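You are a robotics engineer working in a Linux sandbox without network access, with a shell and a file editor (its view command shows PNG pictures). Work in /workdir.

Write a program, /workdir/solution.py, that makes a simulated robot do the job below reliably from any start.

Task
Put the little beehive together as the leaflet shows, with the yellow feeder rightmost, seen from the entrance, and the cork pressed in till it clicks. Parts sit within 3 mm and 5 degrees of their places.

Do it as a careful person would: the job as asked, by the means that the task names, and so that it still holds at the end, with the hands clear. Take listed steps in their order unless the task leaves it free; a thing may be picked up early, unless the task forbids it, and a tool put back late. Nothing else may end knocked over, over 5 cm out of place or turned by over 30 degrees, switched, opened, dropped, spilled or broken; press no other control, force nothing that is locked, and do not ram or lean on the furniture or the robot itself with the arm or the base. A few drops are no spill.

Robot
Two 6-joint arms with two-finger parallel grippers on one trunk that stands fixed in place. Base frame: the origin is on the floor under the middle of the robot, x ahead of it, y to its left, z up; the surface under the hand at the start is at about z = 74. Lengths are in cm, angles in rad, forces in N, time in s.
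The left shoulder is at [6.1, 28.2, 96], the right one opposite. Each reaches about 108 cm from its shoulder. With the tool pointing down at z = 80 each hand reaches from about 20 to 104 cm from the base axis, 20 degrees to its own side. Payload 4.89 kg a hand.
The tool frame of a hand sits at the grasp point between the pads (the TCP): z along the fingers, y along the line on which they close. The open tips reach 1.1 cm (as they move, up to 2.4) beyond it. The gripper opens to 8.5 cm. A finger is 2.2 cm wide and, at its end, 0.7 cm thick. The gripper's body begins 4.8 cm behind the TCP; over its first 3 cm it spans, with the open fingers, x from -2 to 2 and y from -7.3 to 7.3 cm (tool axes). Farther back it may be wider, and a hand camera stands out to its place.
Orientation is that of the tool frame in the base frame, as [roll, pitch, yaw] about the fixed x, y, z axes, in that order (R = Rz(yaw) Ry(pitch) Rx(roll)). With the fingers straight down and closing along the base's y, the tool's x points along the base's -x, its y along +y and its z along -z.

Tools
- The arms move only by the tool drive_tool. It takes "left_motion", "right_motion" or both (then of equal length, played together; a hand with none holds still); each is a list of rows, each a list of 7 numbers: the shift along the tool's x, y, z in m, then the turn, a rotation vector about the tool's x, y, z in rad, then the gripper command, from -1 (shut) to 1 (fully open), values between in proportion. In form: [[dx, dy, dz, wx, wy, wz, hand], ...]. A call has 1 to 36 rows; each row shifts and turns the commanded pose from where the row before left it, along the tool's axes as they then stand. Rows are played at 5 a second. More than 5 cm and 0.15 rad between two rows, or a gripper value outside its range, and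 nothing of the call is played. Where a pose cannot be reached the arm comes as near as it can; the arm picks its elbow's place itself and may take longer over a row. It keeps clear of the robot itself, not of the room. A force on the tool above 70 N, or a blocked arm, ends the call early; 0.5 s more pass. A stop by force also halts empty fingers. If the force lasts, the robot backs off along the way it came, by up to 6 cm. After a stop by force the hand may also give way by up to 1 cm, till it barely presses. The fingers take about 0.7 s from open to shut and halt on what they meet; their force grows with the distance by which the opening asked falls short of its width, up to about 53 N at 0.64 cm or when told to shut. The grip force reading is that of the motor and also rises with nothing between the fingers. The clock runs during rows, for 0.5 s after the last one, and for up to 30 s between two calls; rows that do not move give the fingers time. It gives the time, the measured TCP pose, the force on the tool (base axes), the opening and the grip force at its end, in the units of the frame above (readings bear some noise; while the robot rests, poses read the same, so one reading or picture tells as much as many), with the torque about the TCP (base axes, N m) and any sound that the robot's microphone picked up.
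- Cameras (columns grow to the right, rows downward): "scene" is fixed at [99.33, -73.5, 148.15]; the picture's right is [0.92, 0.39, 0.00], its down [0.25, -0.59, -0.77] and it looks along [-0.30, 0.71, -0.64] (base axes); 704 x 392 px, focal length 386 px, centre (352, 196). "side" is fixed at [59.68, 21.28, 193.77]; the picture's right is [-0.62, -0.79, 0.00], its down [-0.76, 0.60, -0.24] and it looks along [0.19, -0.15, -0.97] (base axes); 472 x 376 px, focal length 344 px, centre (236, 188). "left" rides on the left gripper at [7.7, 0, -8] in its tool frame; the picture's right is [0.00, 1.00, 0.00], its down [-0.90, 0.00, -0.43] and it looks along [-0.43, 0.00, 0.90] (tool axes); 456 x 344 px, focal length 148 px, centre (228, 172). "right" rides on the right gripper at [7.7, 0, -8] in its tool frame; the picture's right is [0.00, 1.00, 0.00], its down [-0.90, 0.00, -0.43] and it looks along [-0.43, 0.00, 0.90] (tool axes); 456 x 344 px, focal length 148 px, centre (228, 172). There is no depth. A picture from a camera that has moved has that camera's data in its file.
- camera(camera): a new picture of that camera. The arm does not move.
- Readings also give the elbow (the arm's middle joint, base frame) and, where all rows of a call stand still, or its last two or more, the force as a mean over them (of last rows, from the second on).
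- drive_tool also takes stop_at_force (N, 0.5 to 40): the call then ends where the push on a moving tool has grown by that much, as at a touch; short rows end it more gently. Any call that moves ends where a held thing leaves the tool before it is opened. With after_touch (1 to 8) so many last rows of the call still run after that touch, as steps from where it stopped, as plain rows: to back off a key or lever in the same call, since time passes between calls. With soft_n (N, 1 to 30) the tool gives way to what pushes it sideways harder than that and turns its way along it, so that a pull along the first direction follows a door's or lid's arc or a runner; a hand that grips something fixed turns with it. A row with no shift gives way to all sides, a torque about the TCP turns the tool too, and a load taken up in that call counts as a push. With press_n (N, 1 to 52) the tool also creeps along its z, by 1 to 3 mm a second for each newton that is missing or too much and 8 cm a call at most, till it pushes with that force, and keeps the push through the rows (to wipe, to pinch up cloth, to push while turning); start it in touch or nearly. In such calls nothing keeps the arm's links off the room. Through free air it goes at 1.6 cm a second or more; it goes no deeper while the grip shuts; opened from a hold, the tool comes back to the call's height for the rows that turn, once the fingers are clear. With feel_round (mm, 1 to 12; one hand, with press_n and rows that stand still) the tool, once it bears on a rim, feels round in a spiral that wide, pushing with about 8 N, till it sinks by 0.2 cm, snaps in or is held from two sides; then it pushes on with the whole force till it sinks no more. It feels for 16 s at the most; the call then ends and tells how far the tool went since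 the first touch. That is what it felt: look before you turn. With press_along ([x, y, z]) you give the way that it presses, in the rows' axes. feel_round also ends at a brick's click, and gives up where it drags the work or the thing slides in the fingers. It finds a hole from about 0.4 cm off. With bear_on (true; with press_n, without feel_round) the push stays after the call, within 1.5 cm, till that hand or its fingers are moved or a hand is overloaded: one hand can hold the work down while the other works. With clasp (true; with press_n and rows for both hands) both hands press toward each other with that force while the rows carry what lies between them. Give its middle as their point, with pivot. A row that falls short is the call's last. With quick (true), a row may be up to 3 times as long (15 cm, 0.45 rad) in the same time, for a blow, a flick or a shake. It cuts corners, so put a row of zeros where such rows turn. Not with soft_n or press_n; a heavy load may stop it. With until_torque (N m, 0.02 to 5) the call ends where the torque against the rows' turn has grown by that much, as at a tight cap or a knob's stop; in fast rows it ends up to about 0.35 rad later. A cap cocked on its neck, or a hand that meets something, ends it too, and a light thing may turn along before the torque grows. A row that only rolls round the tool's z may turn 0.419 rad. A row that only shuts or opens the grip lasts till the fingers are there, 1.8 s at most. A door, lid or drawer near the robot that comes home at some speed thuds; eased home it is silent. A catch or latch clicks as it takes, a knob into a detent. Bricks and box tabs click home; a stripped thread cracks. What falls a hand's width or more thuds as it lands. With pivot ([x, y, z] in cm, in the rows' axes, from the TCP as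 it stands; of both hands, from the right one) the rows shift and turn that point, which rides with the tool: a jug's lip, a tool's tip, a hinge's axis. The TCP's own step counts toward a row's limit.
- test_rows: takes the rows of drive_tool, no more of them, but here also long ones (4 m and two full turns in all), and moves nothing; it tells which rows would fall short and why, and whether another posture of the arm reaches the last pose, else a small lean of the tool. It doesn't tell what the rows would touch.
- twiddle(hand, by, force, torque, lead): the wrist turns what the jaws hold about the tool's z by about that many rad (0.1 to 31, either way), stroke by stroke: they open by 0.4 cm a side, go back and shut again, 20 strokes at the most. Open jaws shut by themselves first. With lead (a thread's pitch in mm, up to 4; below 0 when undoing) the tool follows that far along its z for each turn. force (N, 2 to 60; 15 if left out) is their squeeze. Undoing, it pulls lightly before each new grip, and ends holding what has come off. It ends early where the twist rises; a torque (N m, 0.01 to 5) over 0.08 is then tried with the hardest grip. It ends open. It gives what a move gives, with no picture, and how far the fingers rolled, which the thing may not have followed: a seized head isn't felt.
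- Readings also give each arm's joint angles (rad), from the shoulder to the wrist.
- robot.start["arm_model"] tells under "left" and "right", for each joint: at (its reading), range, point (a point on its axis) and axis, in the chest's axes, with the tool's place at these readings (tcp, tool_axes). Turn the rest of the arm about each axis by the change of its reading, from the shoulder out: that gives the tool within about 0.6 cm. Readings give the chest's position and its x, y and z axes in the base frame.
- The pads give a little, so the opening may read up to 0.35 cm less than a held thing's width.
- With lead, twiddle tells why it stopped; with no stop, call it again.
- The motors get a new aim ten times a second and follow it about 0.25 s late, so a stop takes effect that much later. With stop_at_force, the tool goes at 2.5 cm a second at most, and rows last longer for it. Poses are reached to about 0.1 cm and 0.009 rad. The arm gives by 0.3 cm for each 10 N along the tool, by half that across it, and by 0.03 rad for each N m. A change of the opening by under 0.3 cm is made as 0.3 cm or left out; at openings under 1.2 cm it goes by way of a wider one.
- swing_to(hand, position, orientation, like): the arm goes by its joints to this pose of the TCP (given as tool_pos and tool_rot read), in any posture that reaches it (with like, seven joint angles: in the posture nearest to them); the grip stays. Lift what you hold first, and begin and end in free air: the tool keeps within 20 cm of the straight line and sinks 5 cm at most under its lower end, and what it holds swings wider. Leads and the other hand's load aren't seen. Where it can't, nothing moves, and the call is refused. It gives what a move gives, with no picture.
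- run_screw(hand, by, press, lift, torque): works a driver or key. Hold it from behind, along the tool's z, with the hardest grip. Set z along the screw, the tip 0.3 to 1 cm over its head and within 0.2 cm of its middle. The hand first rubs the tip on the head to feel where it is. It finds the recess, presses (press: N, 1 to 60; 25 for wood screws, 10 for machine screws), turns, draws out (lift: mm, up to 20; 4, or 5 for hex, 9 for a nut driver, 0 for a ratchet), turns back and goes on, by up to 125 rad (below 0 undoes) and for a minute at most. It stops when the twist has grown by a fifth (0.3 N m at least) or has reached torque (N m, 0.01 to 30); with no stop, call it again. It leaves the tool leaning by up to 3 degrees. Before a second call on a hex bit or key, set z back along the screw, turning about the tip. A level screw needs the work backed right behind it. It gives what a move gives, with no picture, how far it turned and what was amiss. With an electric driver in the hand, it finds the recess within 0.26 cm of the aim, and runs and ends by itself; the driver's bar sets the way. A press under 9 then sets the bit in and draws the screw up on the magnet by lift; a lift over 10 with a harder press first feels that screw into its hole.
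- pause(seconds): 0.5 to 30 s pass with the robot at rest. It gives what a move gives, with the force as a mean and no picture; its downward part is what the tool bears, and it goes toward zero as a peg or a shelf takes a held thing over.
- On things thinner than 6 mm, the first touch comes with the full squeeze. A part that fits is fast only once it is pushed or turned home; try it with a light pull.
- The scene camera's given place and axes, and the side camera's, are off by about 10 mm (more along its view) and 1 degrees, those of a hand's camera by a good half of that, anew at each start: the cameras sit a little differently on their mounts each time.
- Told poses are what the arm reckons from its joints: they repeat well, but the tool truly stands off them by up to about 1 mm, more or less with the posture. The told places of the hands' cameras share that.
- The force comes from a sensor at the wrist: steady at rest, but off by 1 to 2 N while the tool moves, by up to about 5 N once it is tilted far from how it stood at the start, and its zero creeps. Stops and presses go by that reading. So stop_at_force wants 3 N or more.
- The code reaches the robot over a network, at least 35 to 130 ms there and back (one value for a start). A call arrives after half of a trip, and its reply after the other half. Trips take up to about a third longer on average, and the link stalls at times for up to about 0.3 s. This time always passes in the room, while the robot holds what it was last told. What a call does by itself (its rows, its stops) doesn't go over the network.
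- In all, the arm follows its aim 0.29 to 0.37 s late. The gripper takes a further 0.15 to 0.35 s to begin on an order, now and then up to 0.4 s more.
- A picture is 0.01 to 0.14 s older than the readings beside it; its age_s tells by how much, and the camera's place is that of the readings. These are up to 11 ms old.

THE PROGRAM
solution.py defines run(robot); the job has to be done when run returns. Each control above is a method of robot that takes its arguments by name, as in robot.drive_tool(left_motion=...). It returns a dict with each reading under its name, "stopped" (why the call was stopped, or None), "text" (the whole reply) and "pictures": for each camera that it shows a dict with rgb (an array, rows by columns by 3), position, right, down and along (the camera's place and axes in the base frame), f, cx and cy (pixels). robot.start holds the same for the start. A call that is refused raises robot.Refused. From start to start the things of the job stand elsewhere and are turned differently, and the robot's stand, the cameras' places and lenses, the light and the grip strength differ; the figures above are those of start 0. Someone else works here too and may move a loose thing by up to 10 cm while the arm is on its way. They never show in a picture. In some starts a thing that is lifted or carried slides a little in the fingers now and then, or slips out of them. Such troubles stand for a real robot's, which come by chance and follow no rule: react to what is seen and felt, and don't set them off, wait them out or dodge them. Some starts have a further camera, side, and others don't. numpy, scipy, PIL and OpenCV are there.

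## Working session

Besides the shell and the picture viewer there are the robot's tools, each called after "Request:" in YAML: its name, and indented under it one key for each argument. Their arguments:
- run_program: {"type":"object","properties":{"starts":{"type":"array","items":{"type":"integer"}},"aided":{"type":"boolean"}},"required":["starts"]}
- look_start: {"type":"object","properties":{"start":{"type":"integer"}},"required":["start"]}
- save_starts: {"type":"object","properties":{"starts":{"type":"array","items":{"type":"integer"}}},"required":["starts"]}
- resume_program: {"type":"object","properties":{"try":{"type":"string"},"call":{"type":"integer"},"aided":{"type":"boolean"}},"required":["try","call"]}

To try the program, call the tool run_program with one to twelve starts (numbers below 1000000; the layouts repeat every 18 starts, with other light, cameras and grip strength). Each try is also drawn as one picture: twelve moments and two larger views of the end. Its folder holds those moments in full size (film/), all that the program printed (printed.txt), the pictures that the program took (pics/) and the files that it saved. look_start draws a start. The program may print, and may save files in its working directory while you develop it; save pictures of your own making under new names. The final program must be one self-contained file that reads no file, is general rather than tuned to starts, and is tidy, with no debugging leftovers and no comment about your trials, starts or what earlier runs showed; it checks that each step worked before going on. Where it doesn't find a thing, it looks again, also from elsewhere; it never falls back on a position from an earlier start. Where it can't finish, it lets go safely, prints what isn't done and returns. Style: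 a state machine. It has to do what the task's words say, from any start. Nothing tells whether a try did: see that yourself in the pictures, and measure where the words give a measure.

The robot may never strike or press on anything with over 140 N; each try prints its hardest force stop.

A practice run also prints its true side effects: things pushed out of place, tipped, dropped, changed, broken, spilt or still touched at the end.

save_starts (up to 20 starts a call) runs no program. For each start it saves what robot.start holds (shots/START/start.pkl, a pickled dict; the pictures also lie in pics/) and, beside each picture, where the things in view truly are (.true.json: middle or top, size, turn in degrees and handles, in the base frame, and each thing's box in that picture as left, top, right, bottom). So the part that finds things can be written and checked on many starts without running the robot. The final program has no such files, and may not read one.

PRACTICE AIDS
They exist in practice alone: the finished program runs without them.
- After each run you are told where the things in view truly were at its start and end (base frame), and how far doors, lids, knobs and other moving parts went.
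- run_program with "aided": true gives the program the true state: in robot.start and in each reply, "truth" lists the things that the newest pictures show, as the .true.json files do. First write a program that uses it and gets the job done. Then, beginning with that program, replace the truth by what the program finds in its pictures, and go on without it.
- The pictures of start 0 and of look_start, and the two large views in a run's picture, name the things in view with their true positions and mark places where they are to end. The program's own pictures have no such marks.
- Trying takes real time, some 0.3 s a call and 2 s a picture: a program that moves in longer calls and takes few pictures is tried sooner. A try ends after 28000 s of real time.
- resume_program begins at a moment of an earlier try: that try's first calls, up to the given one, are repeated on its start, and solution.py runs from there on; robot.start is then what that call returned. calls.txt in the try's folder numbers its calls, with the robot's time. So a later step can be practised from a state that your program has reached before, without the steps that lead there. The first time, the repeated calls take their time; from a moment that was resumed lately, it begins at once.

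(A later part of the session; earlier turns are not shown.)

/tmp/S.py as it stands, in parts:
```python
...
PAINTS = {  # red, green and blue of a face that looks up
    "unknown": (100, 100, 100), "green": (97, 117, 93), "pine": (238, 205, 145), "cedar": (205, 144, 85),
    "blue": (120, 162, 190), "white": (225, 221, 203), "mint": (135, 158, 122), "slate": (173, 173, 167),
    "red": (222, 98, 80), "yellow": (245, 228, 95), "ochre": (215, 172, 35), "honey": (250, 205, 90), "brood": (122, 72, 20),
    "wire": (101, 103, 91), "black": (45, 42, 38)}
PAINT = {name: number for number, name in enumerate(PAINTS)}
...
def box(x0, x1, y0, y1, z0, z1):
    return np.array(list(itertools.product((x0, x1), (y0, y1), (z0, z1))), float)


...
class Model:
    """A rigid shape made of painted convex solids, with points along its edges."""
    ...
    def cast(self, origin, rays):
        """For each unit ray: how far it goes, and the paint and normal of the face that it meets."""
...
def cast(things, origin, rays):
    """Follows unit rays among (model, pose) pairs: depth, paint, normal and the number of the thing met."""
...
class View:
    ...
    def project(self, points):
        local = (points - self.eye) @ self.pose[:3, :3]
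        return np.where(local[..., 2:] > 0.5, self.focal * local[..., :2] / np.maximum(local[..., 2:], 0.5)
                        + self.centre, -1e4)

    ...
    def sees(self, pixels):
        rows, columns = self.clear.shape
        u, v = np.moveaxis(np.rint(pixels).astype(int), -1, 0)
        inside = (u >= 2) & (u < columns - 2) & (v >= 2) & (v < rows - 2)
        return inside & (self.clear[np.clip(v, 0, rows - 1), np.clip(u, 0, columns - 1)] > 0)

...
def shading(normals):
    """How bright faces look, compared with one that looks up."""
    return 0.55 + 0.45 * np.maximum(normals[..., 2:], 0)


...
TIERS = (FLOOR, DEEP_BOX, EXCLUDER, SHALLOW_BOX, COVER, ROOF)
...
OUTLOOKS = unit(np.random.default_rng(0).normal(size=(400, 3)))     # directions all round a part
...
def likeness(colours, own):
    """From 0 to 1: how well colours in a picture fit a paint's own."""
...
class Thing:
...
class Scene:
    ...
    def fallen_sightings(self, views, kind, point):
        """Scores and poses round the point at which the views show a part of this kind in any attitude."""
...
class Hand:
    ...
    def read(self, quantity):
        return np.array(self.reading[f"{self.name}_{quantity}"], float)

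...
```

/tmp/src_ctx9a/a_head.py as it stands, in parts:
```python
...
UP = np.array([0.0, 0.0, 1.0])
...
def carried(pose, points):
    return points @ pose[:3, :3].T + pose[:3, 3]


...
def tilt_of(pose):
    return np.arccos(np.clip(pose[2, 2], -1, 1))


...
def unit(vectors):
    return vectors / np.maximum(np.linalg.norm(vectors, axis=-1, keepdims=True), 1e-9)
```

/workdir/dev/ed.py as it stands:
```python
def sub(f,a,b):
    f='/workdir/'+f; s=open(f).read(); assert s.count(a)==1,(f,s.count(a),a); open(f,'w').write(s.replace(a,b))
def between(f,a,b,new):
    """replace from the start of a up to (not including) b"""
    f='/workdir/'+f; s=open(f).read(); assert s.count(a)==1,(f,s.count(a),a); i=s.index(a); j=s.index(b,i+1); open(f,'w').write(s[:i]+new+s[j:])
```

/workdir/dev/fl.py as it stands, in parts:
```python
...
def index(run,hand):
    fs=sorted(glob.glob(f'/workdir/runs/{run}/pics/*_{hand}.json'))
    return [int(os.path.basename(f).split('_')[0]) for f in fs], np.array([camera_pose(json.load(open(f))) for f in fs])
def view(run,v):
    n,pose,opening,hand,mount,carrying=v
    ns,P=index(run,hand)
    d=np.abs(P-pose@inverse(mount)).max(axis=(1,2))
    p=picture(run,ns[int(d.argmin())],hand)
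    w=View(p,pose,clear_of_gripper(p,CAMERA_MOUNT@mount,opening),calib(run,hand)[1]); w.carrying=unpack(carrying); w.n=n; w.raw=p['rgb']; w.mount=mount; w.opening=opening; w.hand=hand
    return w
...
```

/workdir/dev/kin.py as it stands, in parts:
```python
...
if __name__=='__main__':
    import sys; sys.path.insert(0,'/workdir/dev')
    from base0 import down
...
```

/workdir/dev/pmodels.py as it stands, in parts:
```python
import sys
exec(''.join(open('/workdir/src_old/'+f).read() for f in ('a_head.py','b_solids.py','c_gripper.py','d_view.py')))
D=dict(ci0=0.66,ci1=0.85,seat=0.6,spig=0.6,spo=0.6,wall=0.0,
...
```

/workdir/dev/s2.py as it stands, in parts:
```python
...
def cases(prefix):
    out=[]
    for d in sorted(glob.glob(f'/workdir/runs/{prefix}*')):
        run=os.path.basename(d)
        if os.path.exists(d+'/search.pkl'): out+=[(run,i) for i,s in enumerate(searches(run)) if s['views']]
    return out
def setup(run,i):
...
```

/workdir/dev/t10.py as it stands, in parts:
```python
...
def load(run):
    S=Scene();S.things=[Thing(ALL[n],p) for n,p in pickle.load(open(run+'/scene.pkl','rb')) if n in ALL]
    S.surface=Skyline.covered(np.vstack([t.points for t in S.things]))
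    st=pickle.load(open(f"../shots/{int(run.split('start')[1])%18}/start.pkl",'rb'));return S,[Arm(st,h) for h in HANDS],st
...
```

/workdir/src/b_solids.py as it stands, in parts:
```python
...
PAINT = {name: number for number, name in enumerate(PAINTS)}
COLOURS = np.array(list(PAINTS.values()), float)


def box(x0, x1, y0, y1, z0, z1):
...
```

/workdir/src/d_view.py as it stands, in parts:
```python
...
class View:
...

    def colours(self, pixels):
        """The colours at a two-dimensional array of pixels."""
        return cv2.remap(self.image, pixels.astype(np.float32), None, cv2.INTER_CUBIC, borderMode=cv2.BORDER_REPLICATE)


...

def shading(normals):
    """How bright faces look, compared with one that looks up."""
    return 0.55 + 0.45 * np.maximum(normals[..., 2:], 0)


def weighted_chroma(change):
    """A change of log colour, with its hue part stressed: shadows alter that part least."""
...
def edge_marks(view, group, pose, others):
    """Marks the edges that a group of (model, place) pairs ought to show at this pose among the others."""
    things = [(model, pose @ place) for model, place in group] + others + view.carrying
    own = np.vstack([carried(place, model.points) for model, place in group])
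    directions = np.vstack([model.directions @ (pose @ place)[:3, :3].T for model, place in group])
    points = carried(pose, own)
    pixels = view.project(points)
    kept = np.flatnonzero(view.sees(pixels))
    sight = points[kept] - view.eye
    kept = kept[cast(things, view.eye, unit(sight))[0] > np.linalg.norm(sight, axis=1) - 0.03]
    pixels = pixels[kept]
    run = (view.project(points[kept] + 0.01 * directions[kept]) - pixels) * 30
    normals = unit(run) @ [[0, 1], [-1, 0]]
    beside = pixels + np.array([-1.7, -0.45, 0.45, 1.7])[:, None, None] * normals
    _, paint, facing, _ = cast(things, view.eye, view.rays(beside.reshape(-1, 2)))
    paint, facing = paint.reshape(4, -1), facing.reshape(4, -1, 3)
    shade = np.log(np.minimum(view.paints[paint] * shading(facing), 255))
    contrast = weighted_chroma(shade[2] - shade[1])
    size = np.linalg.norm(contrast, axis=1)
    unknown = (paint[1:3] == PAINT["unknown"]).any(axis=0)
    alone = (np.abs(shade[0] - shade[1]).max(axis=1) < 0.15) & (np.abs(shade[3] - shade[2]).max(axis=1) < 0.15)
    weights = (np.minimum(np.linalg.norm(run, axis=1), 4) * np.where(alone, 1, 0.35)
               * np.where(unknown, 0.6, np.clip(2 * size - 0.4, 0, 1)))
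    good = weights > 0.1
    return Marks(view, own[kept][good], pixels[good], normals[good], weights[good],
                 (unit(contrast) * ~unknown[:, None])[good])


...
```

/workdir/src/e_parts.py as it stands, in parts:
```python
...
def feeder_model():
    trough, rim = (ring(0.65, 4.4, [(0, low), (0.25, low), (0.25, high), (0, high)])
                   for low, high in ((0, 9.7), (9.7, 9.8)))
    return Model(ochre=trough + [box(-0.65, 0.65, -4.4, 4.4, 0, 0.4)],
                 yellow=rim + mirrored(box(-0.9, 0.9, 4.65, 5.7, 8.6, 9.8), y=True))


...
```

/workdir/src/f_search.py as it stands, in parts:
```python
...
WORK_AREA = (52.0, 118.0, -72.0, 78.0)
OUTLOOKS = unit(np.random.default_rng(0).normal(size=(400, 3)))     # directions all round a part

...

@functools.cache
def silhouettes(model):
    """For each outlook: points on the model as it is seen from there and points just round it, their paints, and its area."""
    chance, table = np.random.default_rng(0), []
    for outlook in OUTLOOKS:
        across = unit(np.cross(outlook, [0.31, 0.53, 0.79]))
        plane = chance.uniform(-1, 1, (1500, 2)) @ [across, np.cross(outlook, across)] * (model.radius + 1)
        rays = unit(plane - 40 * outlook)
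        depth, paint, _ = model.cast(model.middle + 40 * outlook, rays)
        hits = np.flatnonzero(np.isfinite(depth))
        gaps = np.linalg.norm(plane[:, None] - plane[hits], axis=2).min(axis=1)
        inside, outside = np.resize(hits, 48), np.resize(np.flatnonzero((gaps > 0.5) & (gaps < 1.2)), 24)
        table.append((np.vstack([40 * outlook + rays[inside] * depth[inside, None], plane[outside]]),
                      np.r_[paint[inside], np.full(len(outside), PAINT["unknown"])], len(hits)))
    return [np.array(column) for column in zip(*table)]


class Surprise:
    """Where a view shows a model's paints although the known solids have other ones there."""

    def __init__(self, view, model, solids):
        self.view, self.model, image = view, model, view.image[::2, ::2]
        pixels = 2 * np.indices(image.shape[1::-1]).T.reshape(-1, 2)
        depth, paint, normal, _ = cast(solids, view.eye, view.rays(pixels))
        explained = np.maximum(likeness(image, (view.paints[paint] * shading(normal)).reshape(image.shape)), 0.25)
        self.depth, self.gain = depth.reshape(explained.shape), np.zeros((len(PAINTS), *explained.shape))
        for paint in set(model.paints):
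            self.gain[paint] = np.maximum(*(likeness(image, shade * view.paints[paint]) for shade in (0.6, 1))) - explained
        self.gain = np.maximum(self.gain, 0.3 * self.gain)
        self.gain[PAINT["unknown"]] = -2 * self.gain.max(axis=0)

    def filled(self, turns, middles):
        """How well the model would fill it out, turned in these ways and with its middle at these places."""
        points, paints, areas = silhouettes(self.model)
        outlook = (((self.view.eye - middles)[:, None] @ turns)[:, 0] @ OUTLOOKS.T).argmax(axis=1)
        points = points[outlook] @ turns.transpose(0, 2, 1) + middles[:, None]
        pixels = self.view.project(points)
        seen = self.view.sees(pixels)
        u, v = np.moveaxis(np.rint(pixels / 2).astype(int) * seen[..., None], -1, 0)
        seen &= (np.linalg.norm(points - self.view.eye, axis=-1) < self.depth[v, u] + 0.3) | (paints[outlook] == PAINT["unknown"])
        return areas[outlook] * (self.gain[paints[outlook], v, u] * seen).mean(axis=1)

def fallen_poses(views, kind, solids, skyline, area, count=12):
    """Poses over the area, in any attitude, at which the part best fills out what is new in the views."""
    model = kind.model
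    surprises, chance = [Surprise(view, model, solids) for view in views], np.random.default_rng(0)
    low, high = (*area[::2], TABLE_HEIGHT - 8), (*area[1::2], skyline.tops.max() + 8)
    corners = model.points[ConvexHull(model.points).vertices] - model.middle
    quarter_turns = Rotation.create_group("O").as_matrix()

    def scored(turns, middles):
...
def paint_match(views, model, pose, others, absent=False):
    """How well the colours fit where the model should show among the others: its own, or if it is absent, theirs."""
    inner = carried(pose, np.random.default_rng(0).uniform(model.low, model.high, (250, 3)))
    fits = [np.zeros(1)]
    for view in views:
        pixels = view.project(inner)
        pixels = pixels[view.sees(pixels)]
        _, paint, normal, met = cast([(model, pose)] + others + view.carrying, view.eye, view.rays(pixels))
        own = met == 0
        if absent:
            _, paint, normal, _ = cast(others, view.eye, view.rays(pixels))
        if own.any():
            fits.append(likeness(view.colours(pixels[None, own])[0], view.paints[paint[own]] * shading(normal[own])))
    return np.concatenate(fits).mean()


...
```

View /tmp/a.png

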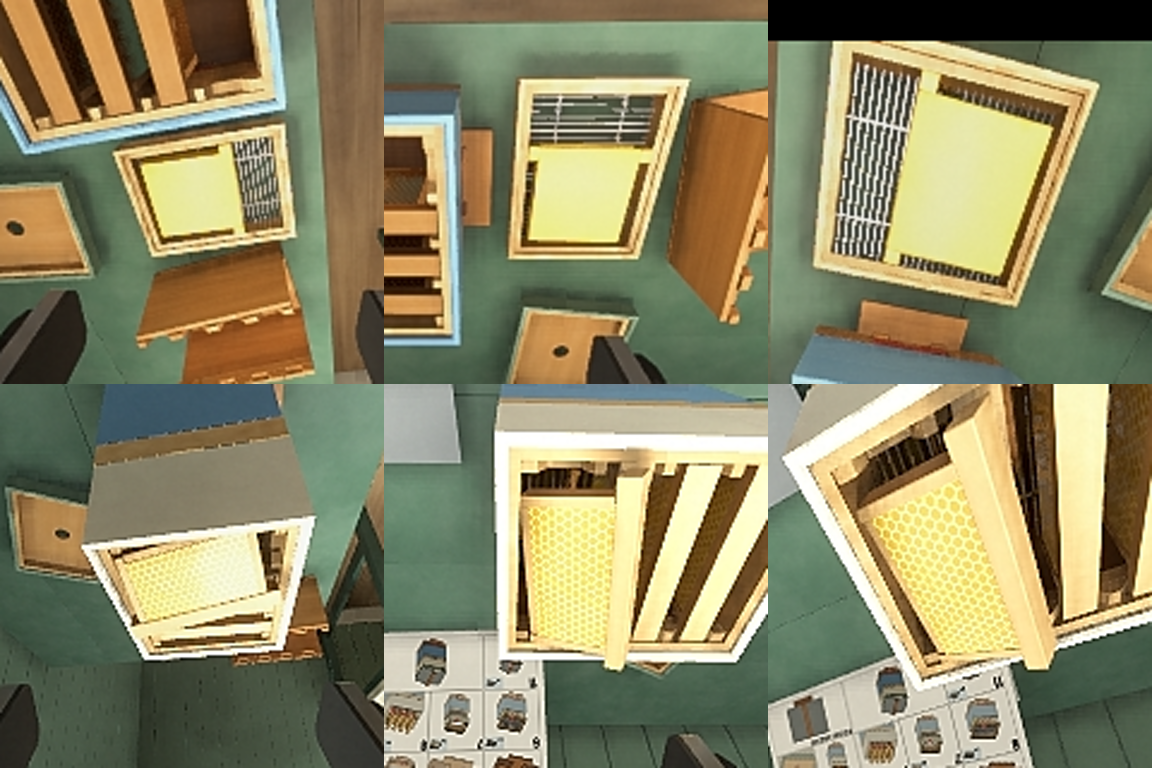

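```bash
cd /workdir; cat src/i_hand.py; grep -n -A7 '^DRAG' runs/028_start94/trace.txt | sed -e 's/  */ /g' | cut -c1-260 | head -24;  grep 'drag\|found' runs/028_start94/printed.txt | cut -c1-60 | head -24
```

```text
# ---------------------------------------------------------------------------------------- hands

ROWS_A_CALL = 36
ROW_TURN = 0.13
ROW_DESCENT = 1.6       # slow enough for the robot's own stop to keep an unforeseen blow light
FEELING_STEP = 0.45     # of a row that may end in a touch
SOFT_FORCE = 2.0        # from which a pushing hand gives way sideways


class Trouble(Exception):
    """Something went otherwise than planned."""

    def __init__(self, message, lost=None):
        super().__init__(message)
        self.lost = lost        # a thing that is no longer where it was thought to be


def evenly(path, step):
    """Poses along a path that lie no more than a row apart; they linger at bends, which the arm would cut."""
    moves = np.diff([pose[:3, 3] for pose in path], axis=0)
    spans = np.array([max(distance / step, angle / ROW_TURN, -move[2] / ROW_DESCENT) + 1e-6
                      for (distance, angle), move in zip(map(apart, path, path[1:]), moves)])
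    bends = np.linalg.norm(np.diff(moves / spans[:, None], axis=0), axis=1) / 2
    ends = np.cumsum(np.c_[np.r_[0, bends], spans])
    places = np.interp(np.linspace(0, ends[-1], int(ends[-1]) + 2)[1:], ends, np.arange(1, len(ends) + 1) // 2)
    before = np.minimum(places.astype(int), len(path) - 2)
    return [blend(path[index], path[index + 1], place - index) for place, index in zip(places, before)]


class Hand:
    """Drives one arm with its gripper, and takes its camera's pictures."""

    def __init__(self, robot, name):
        self.robot, self.name, self.reading = robot, name, robot.start
        self.arm = Arm(robot.start, name)
        self.rest = tool_down(*self.arm.base[:2] * [1, 1.1] + [50, 0], TABLE_HEIGHT + 34)
        self.mount_error, self.gain = np.eye(4), 1.0
        self.opening = FULL_OPENING     # as last asked
        self.held = None                # the thing in the fingers
        self.hold = None                # its pose in the tool frame
        self.trail = []                 # the last route, by which it can back out
        self.clicked = False            # whether a click was heard since it last took something

    def read(self, quantity):
        return np.array(self.reading[f"{self.name}_{quantity}"], float)

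    @property
    def pose(self):
        return pose_of(self.read("tool_pos"), Rotation.from_euler("xyz", self.read("tool_rot")).as_matrix().T)

    @property
    def width(self):
        return float(np.clip(self.read("width"), 0, FULL_OPENING))

    @property
    def body(self):
        return body_points(max(self.width, self.opening), self.held and (self.held.kind.model, self.hold))

    @property
    def pads(self):
        """The pose between the pads: they close along its x, and its z points as nearly up as can be."""
        across = self.pose[:3, 1]
        up = unit(UP - across * across[2])
        return pose_of((self.pose @ shift(z=tip_length(self.width) - 0.7))[:3, 3], [across, np.cross(up, across), up])

    def play(self, steps, **options):
        """One call of drive_tool, with a row for each of these changes of pose; True if a touch ended it."""
        command = 2 * self.opening / FULL_OPENING - 1
        rows = [[*map(float, step[:3, 3] / 100), *map(float, rotation_vector(step)), command] for step in steps]
        try:
            self.reading = self.robot.drive_tool(**{f"{self.name}_motion": rows}, **options)
        except self.robot.Refused as refusal:
            raise Trouble(str(refusal)) from refusal
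        stopped = self.reading["stopped"]
        self.clicked |= any(sound in self.reading["text"].partition("heard:")[2] for sound in ("click", "snap"))
        if self.held:
            self.held.pose = self.pose @ self.hold
            if self.width < 0.6 or "left the tool" in (stopped or ""):
                lost, self.held = self.held, None
                raise Trouble(f"the {lost.kind.name} left the fingers", lost)
        if stopped and "as much as was asked" not in stopped:
            raise Trouble(stopped)
        return bool(stopped)

    def follow(self, poses, step=3.5, **options):
        """Moves along the poses and comes to rest; True if a touch ended the move."""
        poses = evenly([self.pose] + poses, step) if poses else []
        while poses:
            count = ROWS_A_CALL - 4
            path, poses = [self.pose] + evenly([self.pose, poses[0]], step) + poses[1:count], poses[count:]
            steps = [inverse(a) @ b for a, b in zip(path, path[1:])]
            if self.play(steps + [np.eye(4)] * (not poses), **options):
                return True
            distance, angle = apart(self.pose, path[-1])
            if distance > 1 or angle > 0.08:
                raise Trouble(f"the {self.name} arm fell short of its pose")
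        return False

    def feel(self, pose, force=5.0, step=FEELING_STEP):
        """Goes straight toward the pose until it touches something; True if it did."""
        return self.follow([pose], step, stop_at_force=force)

    def rise(self, skyline):
        """Goes straight up until the hand and what it holds are over all that stands round them."""
        lacking = skyline.lacking(self.arm, self.body, self.pose[None], room=1)[0]
        if lacking > 0.2 and self.feel(raised(self.pose, lacking), force=14):
            raise Trouble(f"the {self.name} hand is caught")

    def way(self, start, goal, skyline):
        return route(self.arm, skyline, self.body, start, goal) or route(self.arm, skyline, self.body, start, goal, room=1)

    def travel(self, goal, skyline):
        """Goes over all that stands in the way, to the goal or as near above it as is free."""
        back = []
        while not (way := self.way(([self.pose] + back)[-1], goal, skyline)):
            if self.held or len(back) == len(self.trail):
                raise Trouble(f"there is no way for the {self.name} arm")
            back.append(self.trail[-1 - len(back)])
        self.follow(back, step=2)
        if way[0][2, 3] > self.pose[2, 3] + 0.3:
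            self.follow(way[:1], step=2)
        self.trail = way
        self.follow(way[1:])

    def back_out(self):
        """Goes back along the last route, from wherever on it the hand is, to its start."""
        reached = np.argmin([apart(self.pose, pose)[0] for pose in self.trail])
        self.follow(self.trail[:reached][::-1], step=2)

    def pushing(self, force):
        """The options of a move that pushes straight down with this force."""
        return {"press_n": force, "press_along": [*map(float, -UP @ self.pose[:3, :3])]}

    def push_down(self, force, **options):
        """Pushes straight down with this force, and eases off again."""
        with contextlib.suppress(Trouble):
            self.play([np.eye(4)] * 15, **self.pushing(force), **options)
        self.play([np.eye(4)] * 10, **self.pushing(6.0), soft_n=SOFT_FORCE)

    def set_opening(self, opening):
        if opening != self.opening:
            self.opening = opening
            self.play([np.eye(4)] * 2)

    def take(self, thing, hold):
        self.held, self.hold, self.clicked = thing, hold, False

    def let_go(self, opening):
        self.held = None
        self.set_opening(opening)

    def picture(self):
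        return self.robot.camera(camera=self.name)["pictures"][self.name]

    def view_of(self, picture, opening):
        clear = clear_of_gripper(picture, CAMERA_MOUNT @ self.mount_error, opening)
        return View(picture, camera_pose(picture) @ self.mount_error, clear, self.gain)

    def look(self):
        return self.view_of(self.picture(), self.width)

    def vantage(self, near, points, skyline, solids):
        """A pose beside this one, and turned as it is, from which the camera sees most of the points.

        What the hand holds is kept over the table.
        """
        offsets = [(reach * np.cos(angle), reach * np.sin(angle), 0) for reach in (6, 12, 18)
                   for angle in np.arange(12) * np.pi / 6]
        poses = np.array([shift(*offset) @ near for offset in offsets])
        poses[:, 2, 3] += skyline.lacking(self.arm, self.body, poses)
        points = points[np.random.default_rng(0).permutation(len(points))[:150]]
        blank = self.view_of(self.robot.start["pictures"][self.name], self.width)
        scores = []
        for pose, strain in zip(poses, self.arm.strain(poses)):
            blank.pose = pose @ CAMERA_MOUNT
            sight = points[blank.sees(blank.project(points))] - blank.eye
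            distances = np.linalg.norm(sight, axis=1)
            held = [(self.held.kind.model, pose @ self.hold)] if self.held else []
            seen = cast(held + solids, blank.eye, unit(sight))[0] > distances - 0.1
            risk = strain / 4 + 3 * any(place[0, 3] < skyline.front + 5 for _, place in held)
            scores.append((1 / np.maximum(distances[seen], 14)).sum() / (1 + risk) + 1e-3 * np.isfinite(strain))
        return poses[np.argmax(scores)]

    def viewpoint(self, point, heading, skyline):
        """A pose from which the camera looks down at the point from nearby, and about along this heading."""
        ways = np.array(list(itertools.product(range(-1, 40, 4), (1, 0.6, 0.3), (0.1, 0.35, 0.6))))
        poses = np.array([upright(*point, share * heading) @ tool_down(-back, 0, 13, 0, lean) for back, share, lean in ways])
        poses[:, 2, 3] += skyline.lacking(self.arm, self.body, poses)
        costs = self.arm.strain(poses) + np.linalg.norm(poses[:, :3, 3] - point, axis=1) / 4 + ways @ [0, -3, 1]
        return poses[np.argmin(costs)]
1361:DRAG #477 real 1652
1362- #478 t1052 r rows 2 [89.8, -16.58, 80.77] w 0.0 F [-0.5, 0.4, 0.1] T [-0.03, -0.08, -0.03]
1363- #479 t1054 r rows 10 {'stop_at_force': 4} [89.75, -16.54, 78.24] w 0.0 F [-0.4, -0.4, 1.5] T [0.14, -0.04, 0.04] stopped in row 8 (right hand): TOUCH
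1364- #480 t1060 r rows 24 {'press_n': 5.0, 'press_along': [0.3829614272940596, -0.009784932603495014, 0.9237125095498285]} [99.52, -16.65, 78.21] w 0.0 F [-4.2, -0.3, 6.3] T [0.08, -0.16, -0.02]
1365- #481 t1062 r rows 7 {'stop_at_force': 14} [99.57, -16.66, 80.25] w 0.0 F [0.2, 0.3, -0.2] T [-0.01, -0.02, -0.01]
1366-SEARCH #481 real 1660
1367- #482 t1064 r rows 6 [99.51, -16.65, 89.69] w 0.0 F [-0.9, -0.1, 0.8] T [0.03, -0.11, -0.01]
1368- #483 t1066 r rows 9 [98.52, -18.33, 89.7] w 0.0 F [-1.0, -0.4, 0.3] T [0.07, -0.13, -0.04]
--
1406:DRAG #492 real 1746
1407- #493 t1113 r rows 2 [99.3, -17.94, 80.18] w 0.0 F [-0.9, -1.1, 1.0] T [0.07, -0.05, -0.03]
1408- #494 t1115 r rows 10 {'stop_at_force': 4} [99.26, -17.93, 78.03] w 0.0 F [-0.9, -0.5, 1.7] T [0.04, -0.06, -0.06] stopped in row 8 (right hand): TOUCH
1409- #495 t1118 r rows 13 {'press_n': 5.0, 'press_along': [0.7124616086099337, -0.00953782208196785, 0.7016462685761812]} [101.08, -13.31, 78.05] w 0.0 F [-1.5, -3.1, 4.7] T [0.16, -0.09, -0.02]
1410- #496 t1121 r rows 7 {'stop_at_force': 14} [101.05, -13.22, 79.98] w 0.0 F [0.0, -0.5, -0.9] T [0.16, -0.07, 0.0]
1411-SEARCH #496 real 1752
1412- #497 t1122 r rows 6 [101.03, -13.2, 89.56] w 0.0 F [-1.1, -0.2, -0.1] T [0.06, -0.14, -0.1]
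1413- #498 t1125 r rows 9 [99.99, -14.07, 89.61] w 0.0 F [-0.9, -0.8, -0.2] T [0.15, -0.13, -0.02]
--
1461:DRAG #507 real 1830
1462- #508 t1172 r rows 2 [101.1, -13.5, 80.2] w 0.0 F [-1.0, -0.8, -0.2] T [0.14, -0.12, -0.06]
1463- #509 t1174 r rows 10 {'stop_at_force': 4} [101.2, -13.49, 78.05] w 0.0 F [-0.6, -1.6, 1.5] T [0.16, -0.03, 0.03] stopped in row 7 (right hand): TOUCH
1464- #510 t1179 r rows 24 {'press_n': 5.0, 'press_along': [0.7096490720426566, -0.009576481458734076, 0.704490230983984]} [101.28, -3.47, 78.04] w 0.0 F [-0.3, -3.0, 5.5] T [0.23, -0.04, 0.06]
1465- #511 t1182 r rows 7 {'stop_at_force': 14} [101.25, -3.26, 79.95] w 0.0 F [-0.8, -0.6, -0.3] T [0.13, -0.12, -0.06]
1466-SEARCH #511 real 1837
#250 found queen excluder [71.  18.5 75.4] up [-0.  0.  1.] 
#292 found shallow box [ 96.6 -35.9  78.1] up [-0. -0.  1.] 
#327 found shallow frame [ 90.5 -16.1  74.8] up [-1.   -0.02
#447 found shallow frame [78.  -1.6 95. ] up [ 0. -0.  1.] e
#474 drag shallow frame to [103. -18.  74.] up [-1.  -0.   0
#489 found shallow frame [100.1 -16.4  74.7] up [1.   0.02 0
#489 drag shallow frame to [104. -15.  75.] up [1. 0. 0.] co
#504 found shallow frame [101.9 -11.8  74.6] up [1.   0.02 0
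#504 drag shallow frame to [103.  -5.  74.] up [1. 0. 0.] co
#520 found shallow frame [102.   -2.7  74.9] up [-1.   -0.01
#520 drag shallow frame to [100.  -1.  75.] up [-1. -0.  0.]
#537 found shallow frame [100.    1.9  74.9] up [-1.   -0.02
#537 drag shallow frame to [102.  -6.  75.] up [-1.  -0.   0
#553 found shallow frame [102.2  -2.7  74.8] up [-1.   -0.01
#553 drag shallow frame to [ 99. -11.  75.] up [-1. -0.  0.]
#568 found shallow frame [100.8  -7.1  75. ] up [-1.    0.  
#568 drag shallow frame to [101.  -5.  75.] up [-1.   0.  -0
#584 found shallow frame [102.6  -2.4  75. ] up [-1.   -0.02
#584 drag shallow frame to [ 99. -10.  75.] up [-1.  -0.  -0
#599 found shallow frame [100.6  -6.7  74.8] up [-1.    0.  
#599 drag shallow frame to [100.  -5.  75.] up [-1.  0.  0.]
#615 found shallow frame [100.3  -2.3  75. ] up [ 1.   -0.  
#615 drag shallow frame to [101.  -1.  75.] up [ 1. -0.  0.]
#633 found shallow frame [100.6   2.6  74.8] up [1.   0.01 0
```

```bash
cd /workdir; cat src/g_arm.py; cat dev/t46.py dev/s3.py
```

```text
# ------------------------------------------------------------------------------- arms and routes

LEAST_SLACK = 0.4       # of the arm's full stretch that stays unused
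MOST_ROLL = 2.93        # of the last joint
LINK_RADIUS = 5.5


class Arm:
    """Works out how one arm stands for poses of its tool."""

    def __init__(self, start, hand):
        told = start["arm_model"][hand]
        chest = pose_of(start["chest position"], start["chest axes"])
        tool = chest @ pose_of(told["tcp"], told["tool_axes"])
        axes = np.array(told["axis"]) @ chest[:3, :3].T
        self.base, shoulder, _, elbow, forearm_end, knuckle, flange = carried(chest, np.array(told["point"]))
        wrist = knuckle + axes[5] * ((flange - knuckle) @ axes[5])
        across = axes[1] * np.sign(np.cross(wrist - self.base, axes[1])[2])
        self.wrist = carried(inverse(tool), wrist)
        self.offset, self.forearm_offset = across @ (wrist - self.base), across @ (forearm_end - self.base)
        self.upper_arm = np.linalg.norm(np.cross(across, elbow - shoulder))
        self.forearm = np.linalg.norm(np.cross(across, forearm_end - elbow))
        link = unit(np.cross(across, tool[:3, 2]))
        self.link = link @ (knuckle - wrist)
        self.roll_sign = np.sign(axes[6] @ tool[:3, 2])
        self.roll_zero = told["at"][6] + self.roll_sign * np.arctan2(link @ tool[:3, 1], link @ tool[:3, 0])

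    def postures(self, poses):
        """For an array of poses: the unused stretch, the last joint's angle and points along the links."""
        wrist = poses[..., :3, :3] @ self.wrist + poses[..., :3, 3]
        x, y, _ = np.moveaxis(wrist - self.base, -1, 0)
        heading = np.arctan2(y, x) - np.arcsin(np.clip(self.offset / np.hypot(x, y), -1, 1))
        ahead = np.stack([np.cos(heading), np.sin(heading), 0 * heading], axis=-1)
        across = np.cross(UP, ahead)
        link = unit(np.cross(across, poses[..., :3, 2]))
        roll = wrapped(self.roll_zero - self.roll_sign * np.arctan2((link * poses[..., :3, 1]).sum(axis=-1),
                                                                    (link * poses[..., :3, 0]).sum(axis=-1)))
        knuckle = wrist + self.link * link
        out, rise = ((knuckle - self.base) * ahead).sum(axis=-1), knuckle[..., 2] - self.base[2]
        span = np.hypot(out, rise)
        lift = np.arctan2(rise, out) + np.arccos(np.clip(
            (self.upper_arm ** 2 + span ** 2 - self.forearm ** 2) / (2 * self.upper_arm * span), -1, 1))[...]
        elbow = self.base + self.forearm_offset * across + self.upper_arm * (
            np.cos(lift)[..., None] * ahead + np.sin(lift)[..., None] * UP)
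        end = knuckle + (self.forearm_offset - self.offset) * across
        links = [knuckle + share * (end - knuckle) for share in (0, 0.65, 1.3)] + [wrist, wrist + 5 * poses[..., :3, 2]]
        links += [end + share * (elbow - end) for share in (0, 0.2, 0.4)]
        return self.upper_arm + self.forearm - span, roll, np.stack(links, axis=-2)

    def strain(self, poses, solids=()):
        """How awkward the poses are for the arm; infinite where it can't take them among the solids."""
        slack, roll, links = self.postures(poses)
        for model, pose in solids:
            if pose[2, 3] + model.high[2] + LINK_RADIUS > links[..., 2].min():
                outside = np.abs(carried(inverse(pose), links) - model.middle) - (model.high - model.middle)
                slack = slack * (np.linalg.norm(np.maximum(outside, 0), axis=-1).min(axis=-1) > LINK_RADIUS)
        inward = -(poses[..., :2, 2] * unit(poses[..., :2, 3] - self.base[:2])).sum(axis=-1)
        flatness = np.maximum(poses[..., 2, 2] + 0.64, 0)
        cost = (np.maximum(4 - slack, 0) / 2 + np.maximum(1.2 - slack, 0) * 2 + np.maximum(np.abs(roll) - 2.6, 0) * 2
                + np.maximum(inward, 0) * 3 + flatness * (2 + 12 * (1 + inward)))
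        from_above = (poses[..., 2, 2] < -0.2) & (np.abs(poses[..., 2, 1]) < 0.75) & (inward < 0.55)
        off_forearm = (poses[..., :3, 2] * unit(links[..., 1, :] - links[..., 0, :])).sum(axis=-1) < 0.8
        return np.where((slack > LEAST_SLACK) & (np.abs(roll) < MOST_ROLL) & from_above & off_forearm, cost, np.inf)


class Skyline:
    """How high things stand over each square centimetre, for moving above them."""
    CORNER, SIZE = np.array([0, -120]), (160, 240)

    def __init__(self, things, headroom=0.0):
        self.tops = np.full(self.SIZE, TABLE_HEIGHT, np.float32)
        for thing in things:
            self.tops = np.maximum(self.tops, self.covered(thing.points) * np.float32(thing.points[:, 2].max()))
        self.tops += headroom
        self.front = min(thing.points[:, 0].min() for thing in things) if things else 0
        self.grown = {room: cv2.dilate(self.tops, cv2.getStructuringElement(cv2.MORPH_ELLIPSE, (2 * room + 1,) * 2))
                      for room in (1, 2, 4, 5)}

    @classmethod
    def cells(cls, points):
        cells = np.clip(np.rint(points[..., :2] - cls.CORNER).astype(np.int32), 0, np.int32(cls.SIZE) - 1)
        return cells[..., 0], cells[..., 1]

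    @classmethod
    def covered(cls, points):
        """The cells under the points' convex hull."""
        outline = cv2.convexHull(np.stack(cls.cells(points)[::-1], axis=1))
        return cv2.fillConvexPoly(np.zeros(cls.SIZE, np.uint8), outline, 1)

    def lacking(self, arm, body, poses, room=2):
        """How much each pose must rise for the body's points (in the tool frame) and the arm to pass with this room."""
        points = body @ poses[:, :3, :3].transpose(0, 2, 1) + poses[:, None, :3, 3]
        lack = []
        for grown, places, margin in ((room, points, 2.0), (room + 3, arm.postures(poses)[2], LINK_RADIUS + 1)):
            lack.append((self.grown[grown][self.cells(places)] + margin - places[..., 2]).max(axis=1))
        return np.maximum(np.maximum(*lack), 0)


def arch(places, heights):
    """The lowest line without a dip that nowhere lies under these heights."""
    corners = []
    for x, y in zip(places, heights):
        while len(corners) > 1:
            (x0, y0), (x1, y1) = corners[-2:]
            if (y1 - y0) * (x - x0) > (y - y0) * (x1 - x0):
                break
            corners.pop()
        corners.append((x, y))
    return np.interp(places, *np.transpose(corners))


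def route(arm, skyline, body, start, goal, room=2):
    """Poses from above the start to above the goal, over all that stands between; None if there is no way.

    They lie closest near the ends, where the hand is low among the things.  Where the straight way
    is out of reach, one that is pulled in toward the shoulder is tried.
    """
    shares = (1 - np.cos(np.linspace(0, np.pi, 61))) / 2
    least_slack = min(room * LEAST_SLACK / 4, arm.postures(start[None])[0][0] - 0.05)
    swing = yaw_of(goal @ inverse(start))
    tilt = rotation_vector(inverse(start) @ turn(z=-swing) @ goal)
    for pull, swing in itertools.product((0, 12, 24), (swing, swing - np.copysign(2 * np.pi, swing))):
        turned = np.clip((shares - 0.15) / 0.7, 0, 1) if pull else shares
        poses = np.tile(np.eye(4), (len(shares), 1, 1))
        poses[:, :3, :3] = (Rotation.from_rotvec(np.outer(turned, swing * UP)).as_matrix() @ start[:3, :3]
                            @ Rotation.from_rotvec(np.outer(turned, tilt)).as_matrix())
        poses[:, :3, 3] = start[:3, 3] + np.outer(shares, goal[:3, 3] - start[:3, 3])
        pulled = pull * np.minimum(4 * np.minimum(shares, 1 - shares), 1)
        poses[:, :2, 3] -= pulled[:, None] * unit(poses[:, :2, 3] - arm.base[:2])
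        poses[:, 0, 3] = np.maximum(poses[:, 0, 3], min(skyline.front + 6, start[0, 3], goal[0, 3]))
        if np.abs(np.unwrap(arm.postures(poses)[1])).max() < MOST_ROLL + 0.08:
            lack = skyline.lacking(arm, body, poses, room)
            lack[1:-1] = np.max([lack[:-2], lack[1:-1], lack[2:]], axis=0)
            poses[:, 2, 3] = arch(shares, poses[:, 2, 3] + lack)
            if arm.postures(poses)[0].min() > least_slack:
                return list(poses)
    return None


def body_points(opening, held=None):
    """Points all over the gripper and over the (model, place) that it holds, in the tool frame."""
    points = gripper(round(opening, 1)).points[::5]
    return points if held is None else np.vstack([points, carried(held[1], held[0].points[::2])])
from s3 import *
for run in sys.argv[1:]:
    sc,th,pl=state(run); t0=time.time(); p=pl.dragging(th)
    print(run,th.kind.name,th.middle,p and (p.side,round(p.cost,1),(p.goal-th.pose)[:3,3],np.degrees(tilt_of(th.pose@p.taking))),round(time.time()-t0))
    if p:
        th.pose=p.goal
        if th.kind in (BLOCK,CORK): th.pose=upright(*th.middle[:2],74,0.3)@rests(th.kind)[5 if th.kind is BLOCK else 1]
        for k in range(3):
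            t0=time.time(); p=pl.staging(th,sc.floor.pose); print('   plan',p and (p.side,p.pinch.width,round(p.cost,1),p.goal[:3,3],p.goal[2,:3]),round(time.time()-t0))
            if not p: break
            th.pose=p.goal
            if not th.tipped: break
"""planner state at the end of a run: why no plan"""
from s2 import *
import re
def arms_of(run):
    st=pickle.load(open(f"/workdir/shots/{int(run.split('start')[1])%18}/start.pkl",'rb'))
    return [Arm(st,h) for h in HANDS]
def state(run,i=-1):
    s,sc,kind,T=setup(run,i)
    l=[l for l in open(f'/workdir/runs/{run}/trace.txt') if 'FOUND' in l][i]
    v=np.array(re.search(r'\[(.*?)\]',l)[1].split(),float); th=Thing(kind,shift(*v[:3])@turn(*np.radians(v[3:]))); sc.things.append(th)
    return sc,th,Planner(arms_of(run),sc)
if __name__=='__main__':
  for run in sys.argv[1:]:
    sc,th,pl=state(run); solids=sc.solids(th); P,G,D=grasps(th.kind)
    print(run,th.kind.name,th.middle,th.pose[2,:3],'near',[(t.kind.name,round(float(clearance(th.solid,t.solid,6)),1)) for t in sc.without(th) if clearance(th.solid,t.solid,6)<6])
    c0,ways=pl.takings(th); c1,_=pl.takings(th,solids)
    ok=[(s,n) for s in (0,1) for n in range(len(P)) if np.isfinite(c1[s,0,n])]
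    room=[(s,n) for s,n in ok if finger_room(P[n],th.pose@ways[s,n],th.solid,solids)[0]]
    print('   reach',np.isfinite(c0).sum(),'links',len(ok),'room',len(room),[(s,P[n].width,round(float(c1[s,0,n]),1)) for s,n in room[:6]])
    t0=time.time(); p=pl.staging(th,sc.floor.pose); print('   plan',p and (p.side,p.pinch.width,round(p.cost,1),p.goal[:3,3],p.goal[2,:3]),round(time.time()-t0))
```

```bash
cd /workdir; cat dev/ed.py; grep -n "shading" src/*.py dev/debug.py; cat > /tmp/e1.py <<'E'
import sys; sys.path.insert(0,'/workdir/dev')
from ed import *
sub('d_view','''def shading(normals):
    """How bright faces look, compared with one that looks up."""
    return 0.55 + 0.45 * np.maximum(normals[..., 2:], 0)


''','')
sub('d_view','''    def colours(self, pixels):''','''    def lit(self, paints, normals):
        """How faces of these paints look: brightest when they look up, and the feeder's plastic then glares."""
        up = np.maximum(np.asarray(normals)[..., 2:], 0)
        glare = GLARE * np.expand_dims(paints == PAINT["ochre"], -1) * up ** 4
        return np.minimum(self.paints[paints] * (0.55 + 0.45 * up) + glare, 255)

    def colours(self, pixels):''')
sub('d_view','shade = np.log(np.minimum(view.paints[paint] * shading(facing), 255))','shade = np.log(view.lit(paint, facing))')
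sub('b_solids','COLOURS = np.array(list(PAINTS.values()), float)\n','COLOURS = np.array(list(PAINTS.values()), float)\nGLARE = 95\n')
sub('e_parts','''    return Model(ochre=trough + [box(-0.65, 0.65, -4.4, 4.4, 0, 0.4)],
                 yellow=''','''    return Model(ochre=trough, brood=[box(-0.65, 0.65, -4.4, 4.4, 0.2, 0.4)],
                 yellow=''')
sub('f_search','view.paints[paint[own]] * shading(normal[own])','view.lit(paint[own], normal[own])')
between('f_search','@functools.cache\ndef silhouettes','def fallen_poses','''@functools.cache
def silhouettes(model):
    """For each outlook: points on the model, just round it and on its rim; their paints; and its area."""
    chance, table = np.random.default_rng(0), []
    for outlook in OUTLOOKS:
        across = unit(np.cross(outlook, [0.31, 0.53, 0.79]))
        plane = chance.uniform(-1, 1, (1500, 2)) @ [across, np.cross(outlook, across)] * (model.radius + 1)
        rays = unit(plane - 40 * outlook)
        depth, paint, _ = model.cast(model.middle + 40 * outlook, rays)
        hits = np.flatnonzero(np.isfinite(depth))
        gaps, nearest = KDTree(plane[hits]).query(plane)
        outside = np.resize(np.flatnonzero((gaps > 0.5) & (gaps < 1.2)), 24)
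        on_model = np.r_[np.resize(hits, 48), hits[nearest[outside]]]
        table.append((np.vstack([40 * outlook + rays[on_model] * depth[on_model, None], plane[outside]]),
                      np.r_[paint[on_model[:48]], np.repeat([RIM, AROUND], 24)], len(hits)))
    return [np.array(column) for column in zip(*table)]


def steepness(image):
    """How fast the colours change at each pixel, as a share of their level."""
    return np.hypot(*np.gradient(np.log(image + 15), axis=(0, 1))).max(axis=2)


class Surprise:
    """Where a view shows a model's paints, or edges, although the known solids have none such there."""

    def __init__(self, view, model, solids):
        self.view, self.model, image = view, model, view.image[::2, ::2]
        pixels = 2 * np.indices(image.shape[1::-1]).T.reshape(-1, 2)
        depth, paint, normal, _ = cast(solids, view.eye, view.rays(pixels))
        expected = view.lit(paint, normal).reshape(image.shape)
        explained = np.maximum(likeness(image, expected), 0.25)
        self.depth, self.gain = depth.reshape(explained.shape), np.zeros((AROUND + 1, *explained.shape))
        for paint in set(model.paints):
            self.gain[paint] = np.maximum(*(likeness(image, view.lit(paint, up * UP)) for up in (0.1, 1))) - explained
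        self.gain = np.maximum(self.gain, 0.3 * self.gain)
        self.gain[AROUND] = -2 * self.gain.max(axis=0)
        new_edges = np.minimum(steepness(image) / EDGE, 1) * (cv2.blur(steepness(expected), (3, 3)) < 0.01)
        self.gain[RIM] = KRIM * new_edges
        self.gain[AROUND] -= KOUT * new_edges

    def filled(self, turns, middles):
        """How well the model would fill it out, turned in these ways and with its middle at these places."""
        points, paints, areas = silhouettes(self.model)
        outlook = (((self.view.eye - middles)[:, None] @ turns)[:, 0] @ OUTLOOKS.T).argmax(axis=1)
        points, paints = points[outlook] @ turns.transpose(0, 2, 1) + middles[:, None], paints[outlook]
        pixels = self.view.project(points)
        seen = self.view.sees(pixels)
        u, v = np.moveaxis(np.rint(pixels / 2).astype(int) * seen[..., None], -1, 0)
        seen &= (np.linalg.norm(points - self.view.eye, axis=-1) < self.depth[v, u] + 0.3) | (paints == AROUND)
        return areas[outlook] * (self.gain[paints, v, u] * seen).mean(axis=1)


''')
sub('f_search','OUTLOOKS = ','RIM, AROUND = len(PAINTS), len(PAINTS) + 1      # stand for paints at points on and just round an outline\nEDGE, KRIM, KOUT = 0.08, 1.0, 1.0\nOUTLOOKS = ')
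E
python /tmp/e1.py; grep -n "import" src/a_head.py; git -C /workdir status 2>/dev/null | head -2
```

```text
def sub(f,a,b):
    f='/workdir/'+f; s=open(f).read(); assert s.count(a)==1,(f,s.count(a),a); open(f,'w').write(s.replace(a,b))
def between(f,a,b,new):
    """replace from the start of a up to (not including) b"""
    f='/workdir/'+f; s=open(f).read(); assert s.count(a)==1,(f,s.count(a),a); i=s.index(a); j=s.index(b,i+1); open(f,'w').write(s[:i]+new+s[j:])
src/d_view.py:55:def shading(normals):
src/d_view.py:127:    shade = np.log(np.minimum(view.paints[paint] * shading(facing), 255))
src/f_search.py:130:        explained = np.maximum(likeness(image, (view.paints[paint] * shading(normal)).reshape(image.shape)), 0.25)
src/f_search.py:198:            fits.append(likeness(view.colours(pixels[None, own])[0], view.paints[paint[own]] * shading(normal[own])))
7:import contextlib
8:import dataclasses
9:import enum
10:import functools
11:import itertools
13:import cv2
14:import numpy as np
15:from scipy.spatial import ConvexHull
16:from scipy.spatial.transform import RotationTraceback (most recent call last):
  File "/tmp/e1.py", line 3, in <module>
    sub('d_view','''def shading(normals):
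    ~~~^^^^^^^^^^^^^^^^^^^^^^^^^^^^^^^^^^
        """How bright faces look, compared with one that looks up."""
        ^^^^^^^^^^^^^^^^^^^^^^^^^^^^^^^^^^^^^^^^^^^^^^^^^^^^^^^^^^^^^
    ...<2 lines>...
    
    
    ''','')
    ^^^^^^^
  File "/workdir/dev/ed.py", line 2, in sub
    f='/workdir/'+f; s=open(f).read(); assert s.count(a)==1,(f,s.count(a),a); open(f,'w').write(s.replace(a,b))
                       ~~~~^^^
FileNotFoundError: [Errno 2] No such file or directory: '/workdir/d_view'
```

```bash
cd /workdir; export OMP_NUM_THREADS=1 OPENBLAS_NUM_THREADS=1; cat > dev/ed.py <<'E'
import os
def path(f): return '/workdir/'+f if os.path.exists('/workdir/'+f) else f'/workdir/src/{f}.py'
def sub(f,a,b):
    f=path(f); s=open(f).read(); assert s.count(a)==1,(f,s.count(a),a); open(f,'w').write(s.replace(a,b))
def between(f,a,b,new):
    """replace from the start of a up to (not including) b"""
    f=path(f); s=open(f).read(); assert s.count(a)==1,(f,s.count(a),a); i=s.index(a); j=s.index(b,i+1); open(f,'w').write(s[:i]+new+s[j:])
E
sed -i 's/return Model(ochre=trough, brood=\[box(-0.65, 0.65, -4.4, 4.4, 0.2, 0.4)\],/return Model(ochre=trough + [box(-0.65, 0.65, -4.4, 4.4, 0, 0.2)], brood=[box(-0.65, 0.65, -4.4, 4.4, 0.2, 0.4)],/' /tmp/e1.py; python /tmp/e1.py; sed -i 's/from scipy.spatial import ConvexHull/from scipy.spatial import ConvexHull, KDTree/' src/a_head.py
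cat > dev/s5.py <<'E'
"""fallen search benchmark over distinct cases; args: param settings"""
from s2 import *
def allcases():
    C=[]
    for pre in ('025','026','027','028'):
        last=None
        for run,i in cases(pre):
            try: s,sc,kind,T=setup(run,i)
            except Exception as e: continue
            if T is None or s['last'] is None or kind in TIERS or (run=='028_start94' and i>5): continue
            d=np.linalg.norm((np.array(T['centre'])-carried(s['last'],kind.model.middle))[:2])
            if d<18 and T['centre'][2]>73 and not (run=='028_start94' and i==3): C.append((run,i))
    return C
def one(a):
    c,par=a
    for k,v in par.items(): setattr(S,k,v)
    run,i=c; s,sc,kind,T=setup(run,i)
    vs=[view(run,v) for v in s['views'][:3]]; point=carried(s['last'],kind.model.middle)
    F=sorted(sc.fallen_sightings(vs,kind,point),key=lambda e:-e[0]); c0=np.array(T['centre'])
    def ok(p): 
        t=np.degrees(tilt_of(p)); return np.linalg.norm(Thing(kind,p).middle-c0)<0.8 and min(abs(t-T['tilt']),abs(180-t-T['tilt']))<12
    good=max([a for a,p in F if ok(p)],default=0); bad=max([(a,np.linalg.norm(Thing(kind,p).middle-c0)) for a,p in F if not ok(p)],default=(0,0))
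    return good,bad,kind.name,T['tilt'],T['centre'][2]
if __name__=='__main__':
    if not os.path.exists('/tmp/cases.pkl'): pickle.dump(allcases(),open('/tmp/cases.pkl','wb'))
    C=pickle.load(open('/tmp/cases.pkl','rb')); R=[]
    with mp.Pool(2) as P:
        for par in sys.argv[1:]: R.append(P.map(one,[(c,eval(f'dict({par})')) for c in C],1))
    for k,c in enumerate(C):
        r=[x[k] for x in R]
        if any(g<0.97 or b[0]>g for g,b,*_ in r): print(f"{c[0][1:3]}_{c[0][9:]}:{c[1]} {r[0][2][:13]:13s} t{r[0][3]:3d} z{r[0][4]:.0f}",' | '.join(f"{g:.2f} ({b[0]:.2f} e{b[1]:.0f})" for g,b,*_ in r))
    print(len(C),[sum(g>0.95 and g>b[0] for g,b,*_ in r) for r in R],[sum(g>0.6 and g>b[0] for g,b,*_ in r) for r in R])
E
cd dev; time python s5.py KRIM=0,KOUT=0 KRIM=1,KOUT=1
```

```text
25_62:0 shallow frame t 31 z99 0.87 (0.92 e1) | 0.00 (0.95 e2)
25_69:0 deep frame    t 84 z80 0.00 (0.84 e9) | 0.00 (0.97 e8)
25_69:1 deep frame    t 84 z80 0.00 (0.82 e8) | 0.00 (0.67 e9)
25_71:1 cork          t 51 z75 1.31 (1.13 e0) | 1.02 (1.12 e0)
26_83:2 shallow frame t 21 z99 1.04 (1.04 e3) | 1.04 (1.04 e3)
26_83:3 cork          t 18 z76 0.73 (0.00 e0) | 0.73 (0.63 e10)
28_102:0 cork          t  0 z76 0.00 (0.00 e0) | 1.10 (0.81 e1)
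28_93:4 shallow frame t 89 z75 0.84 (0.56 e1) | 0.84 (0.00 e0)
28_93:5 cork          t 90 z101 0.00 (0.53 e11) | 0.00 (0.37 e11)
28_97:1 shallow frame t 80 z94 1.17 (0.96 e2) | 0.00 (0.64 e2)
28_97:2 shallow frame t 63 z99 0.00 (1.04 e25) | 0.00 (0.81 e24)
52 [np.int64(43), np.int64(42)] [np.int64(45), np.int64(44)]
real	4m48.725s
user	9m10.880s
sys	0m14.688s
```

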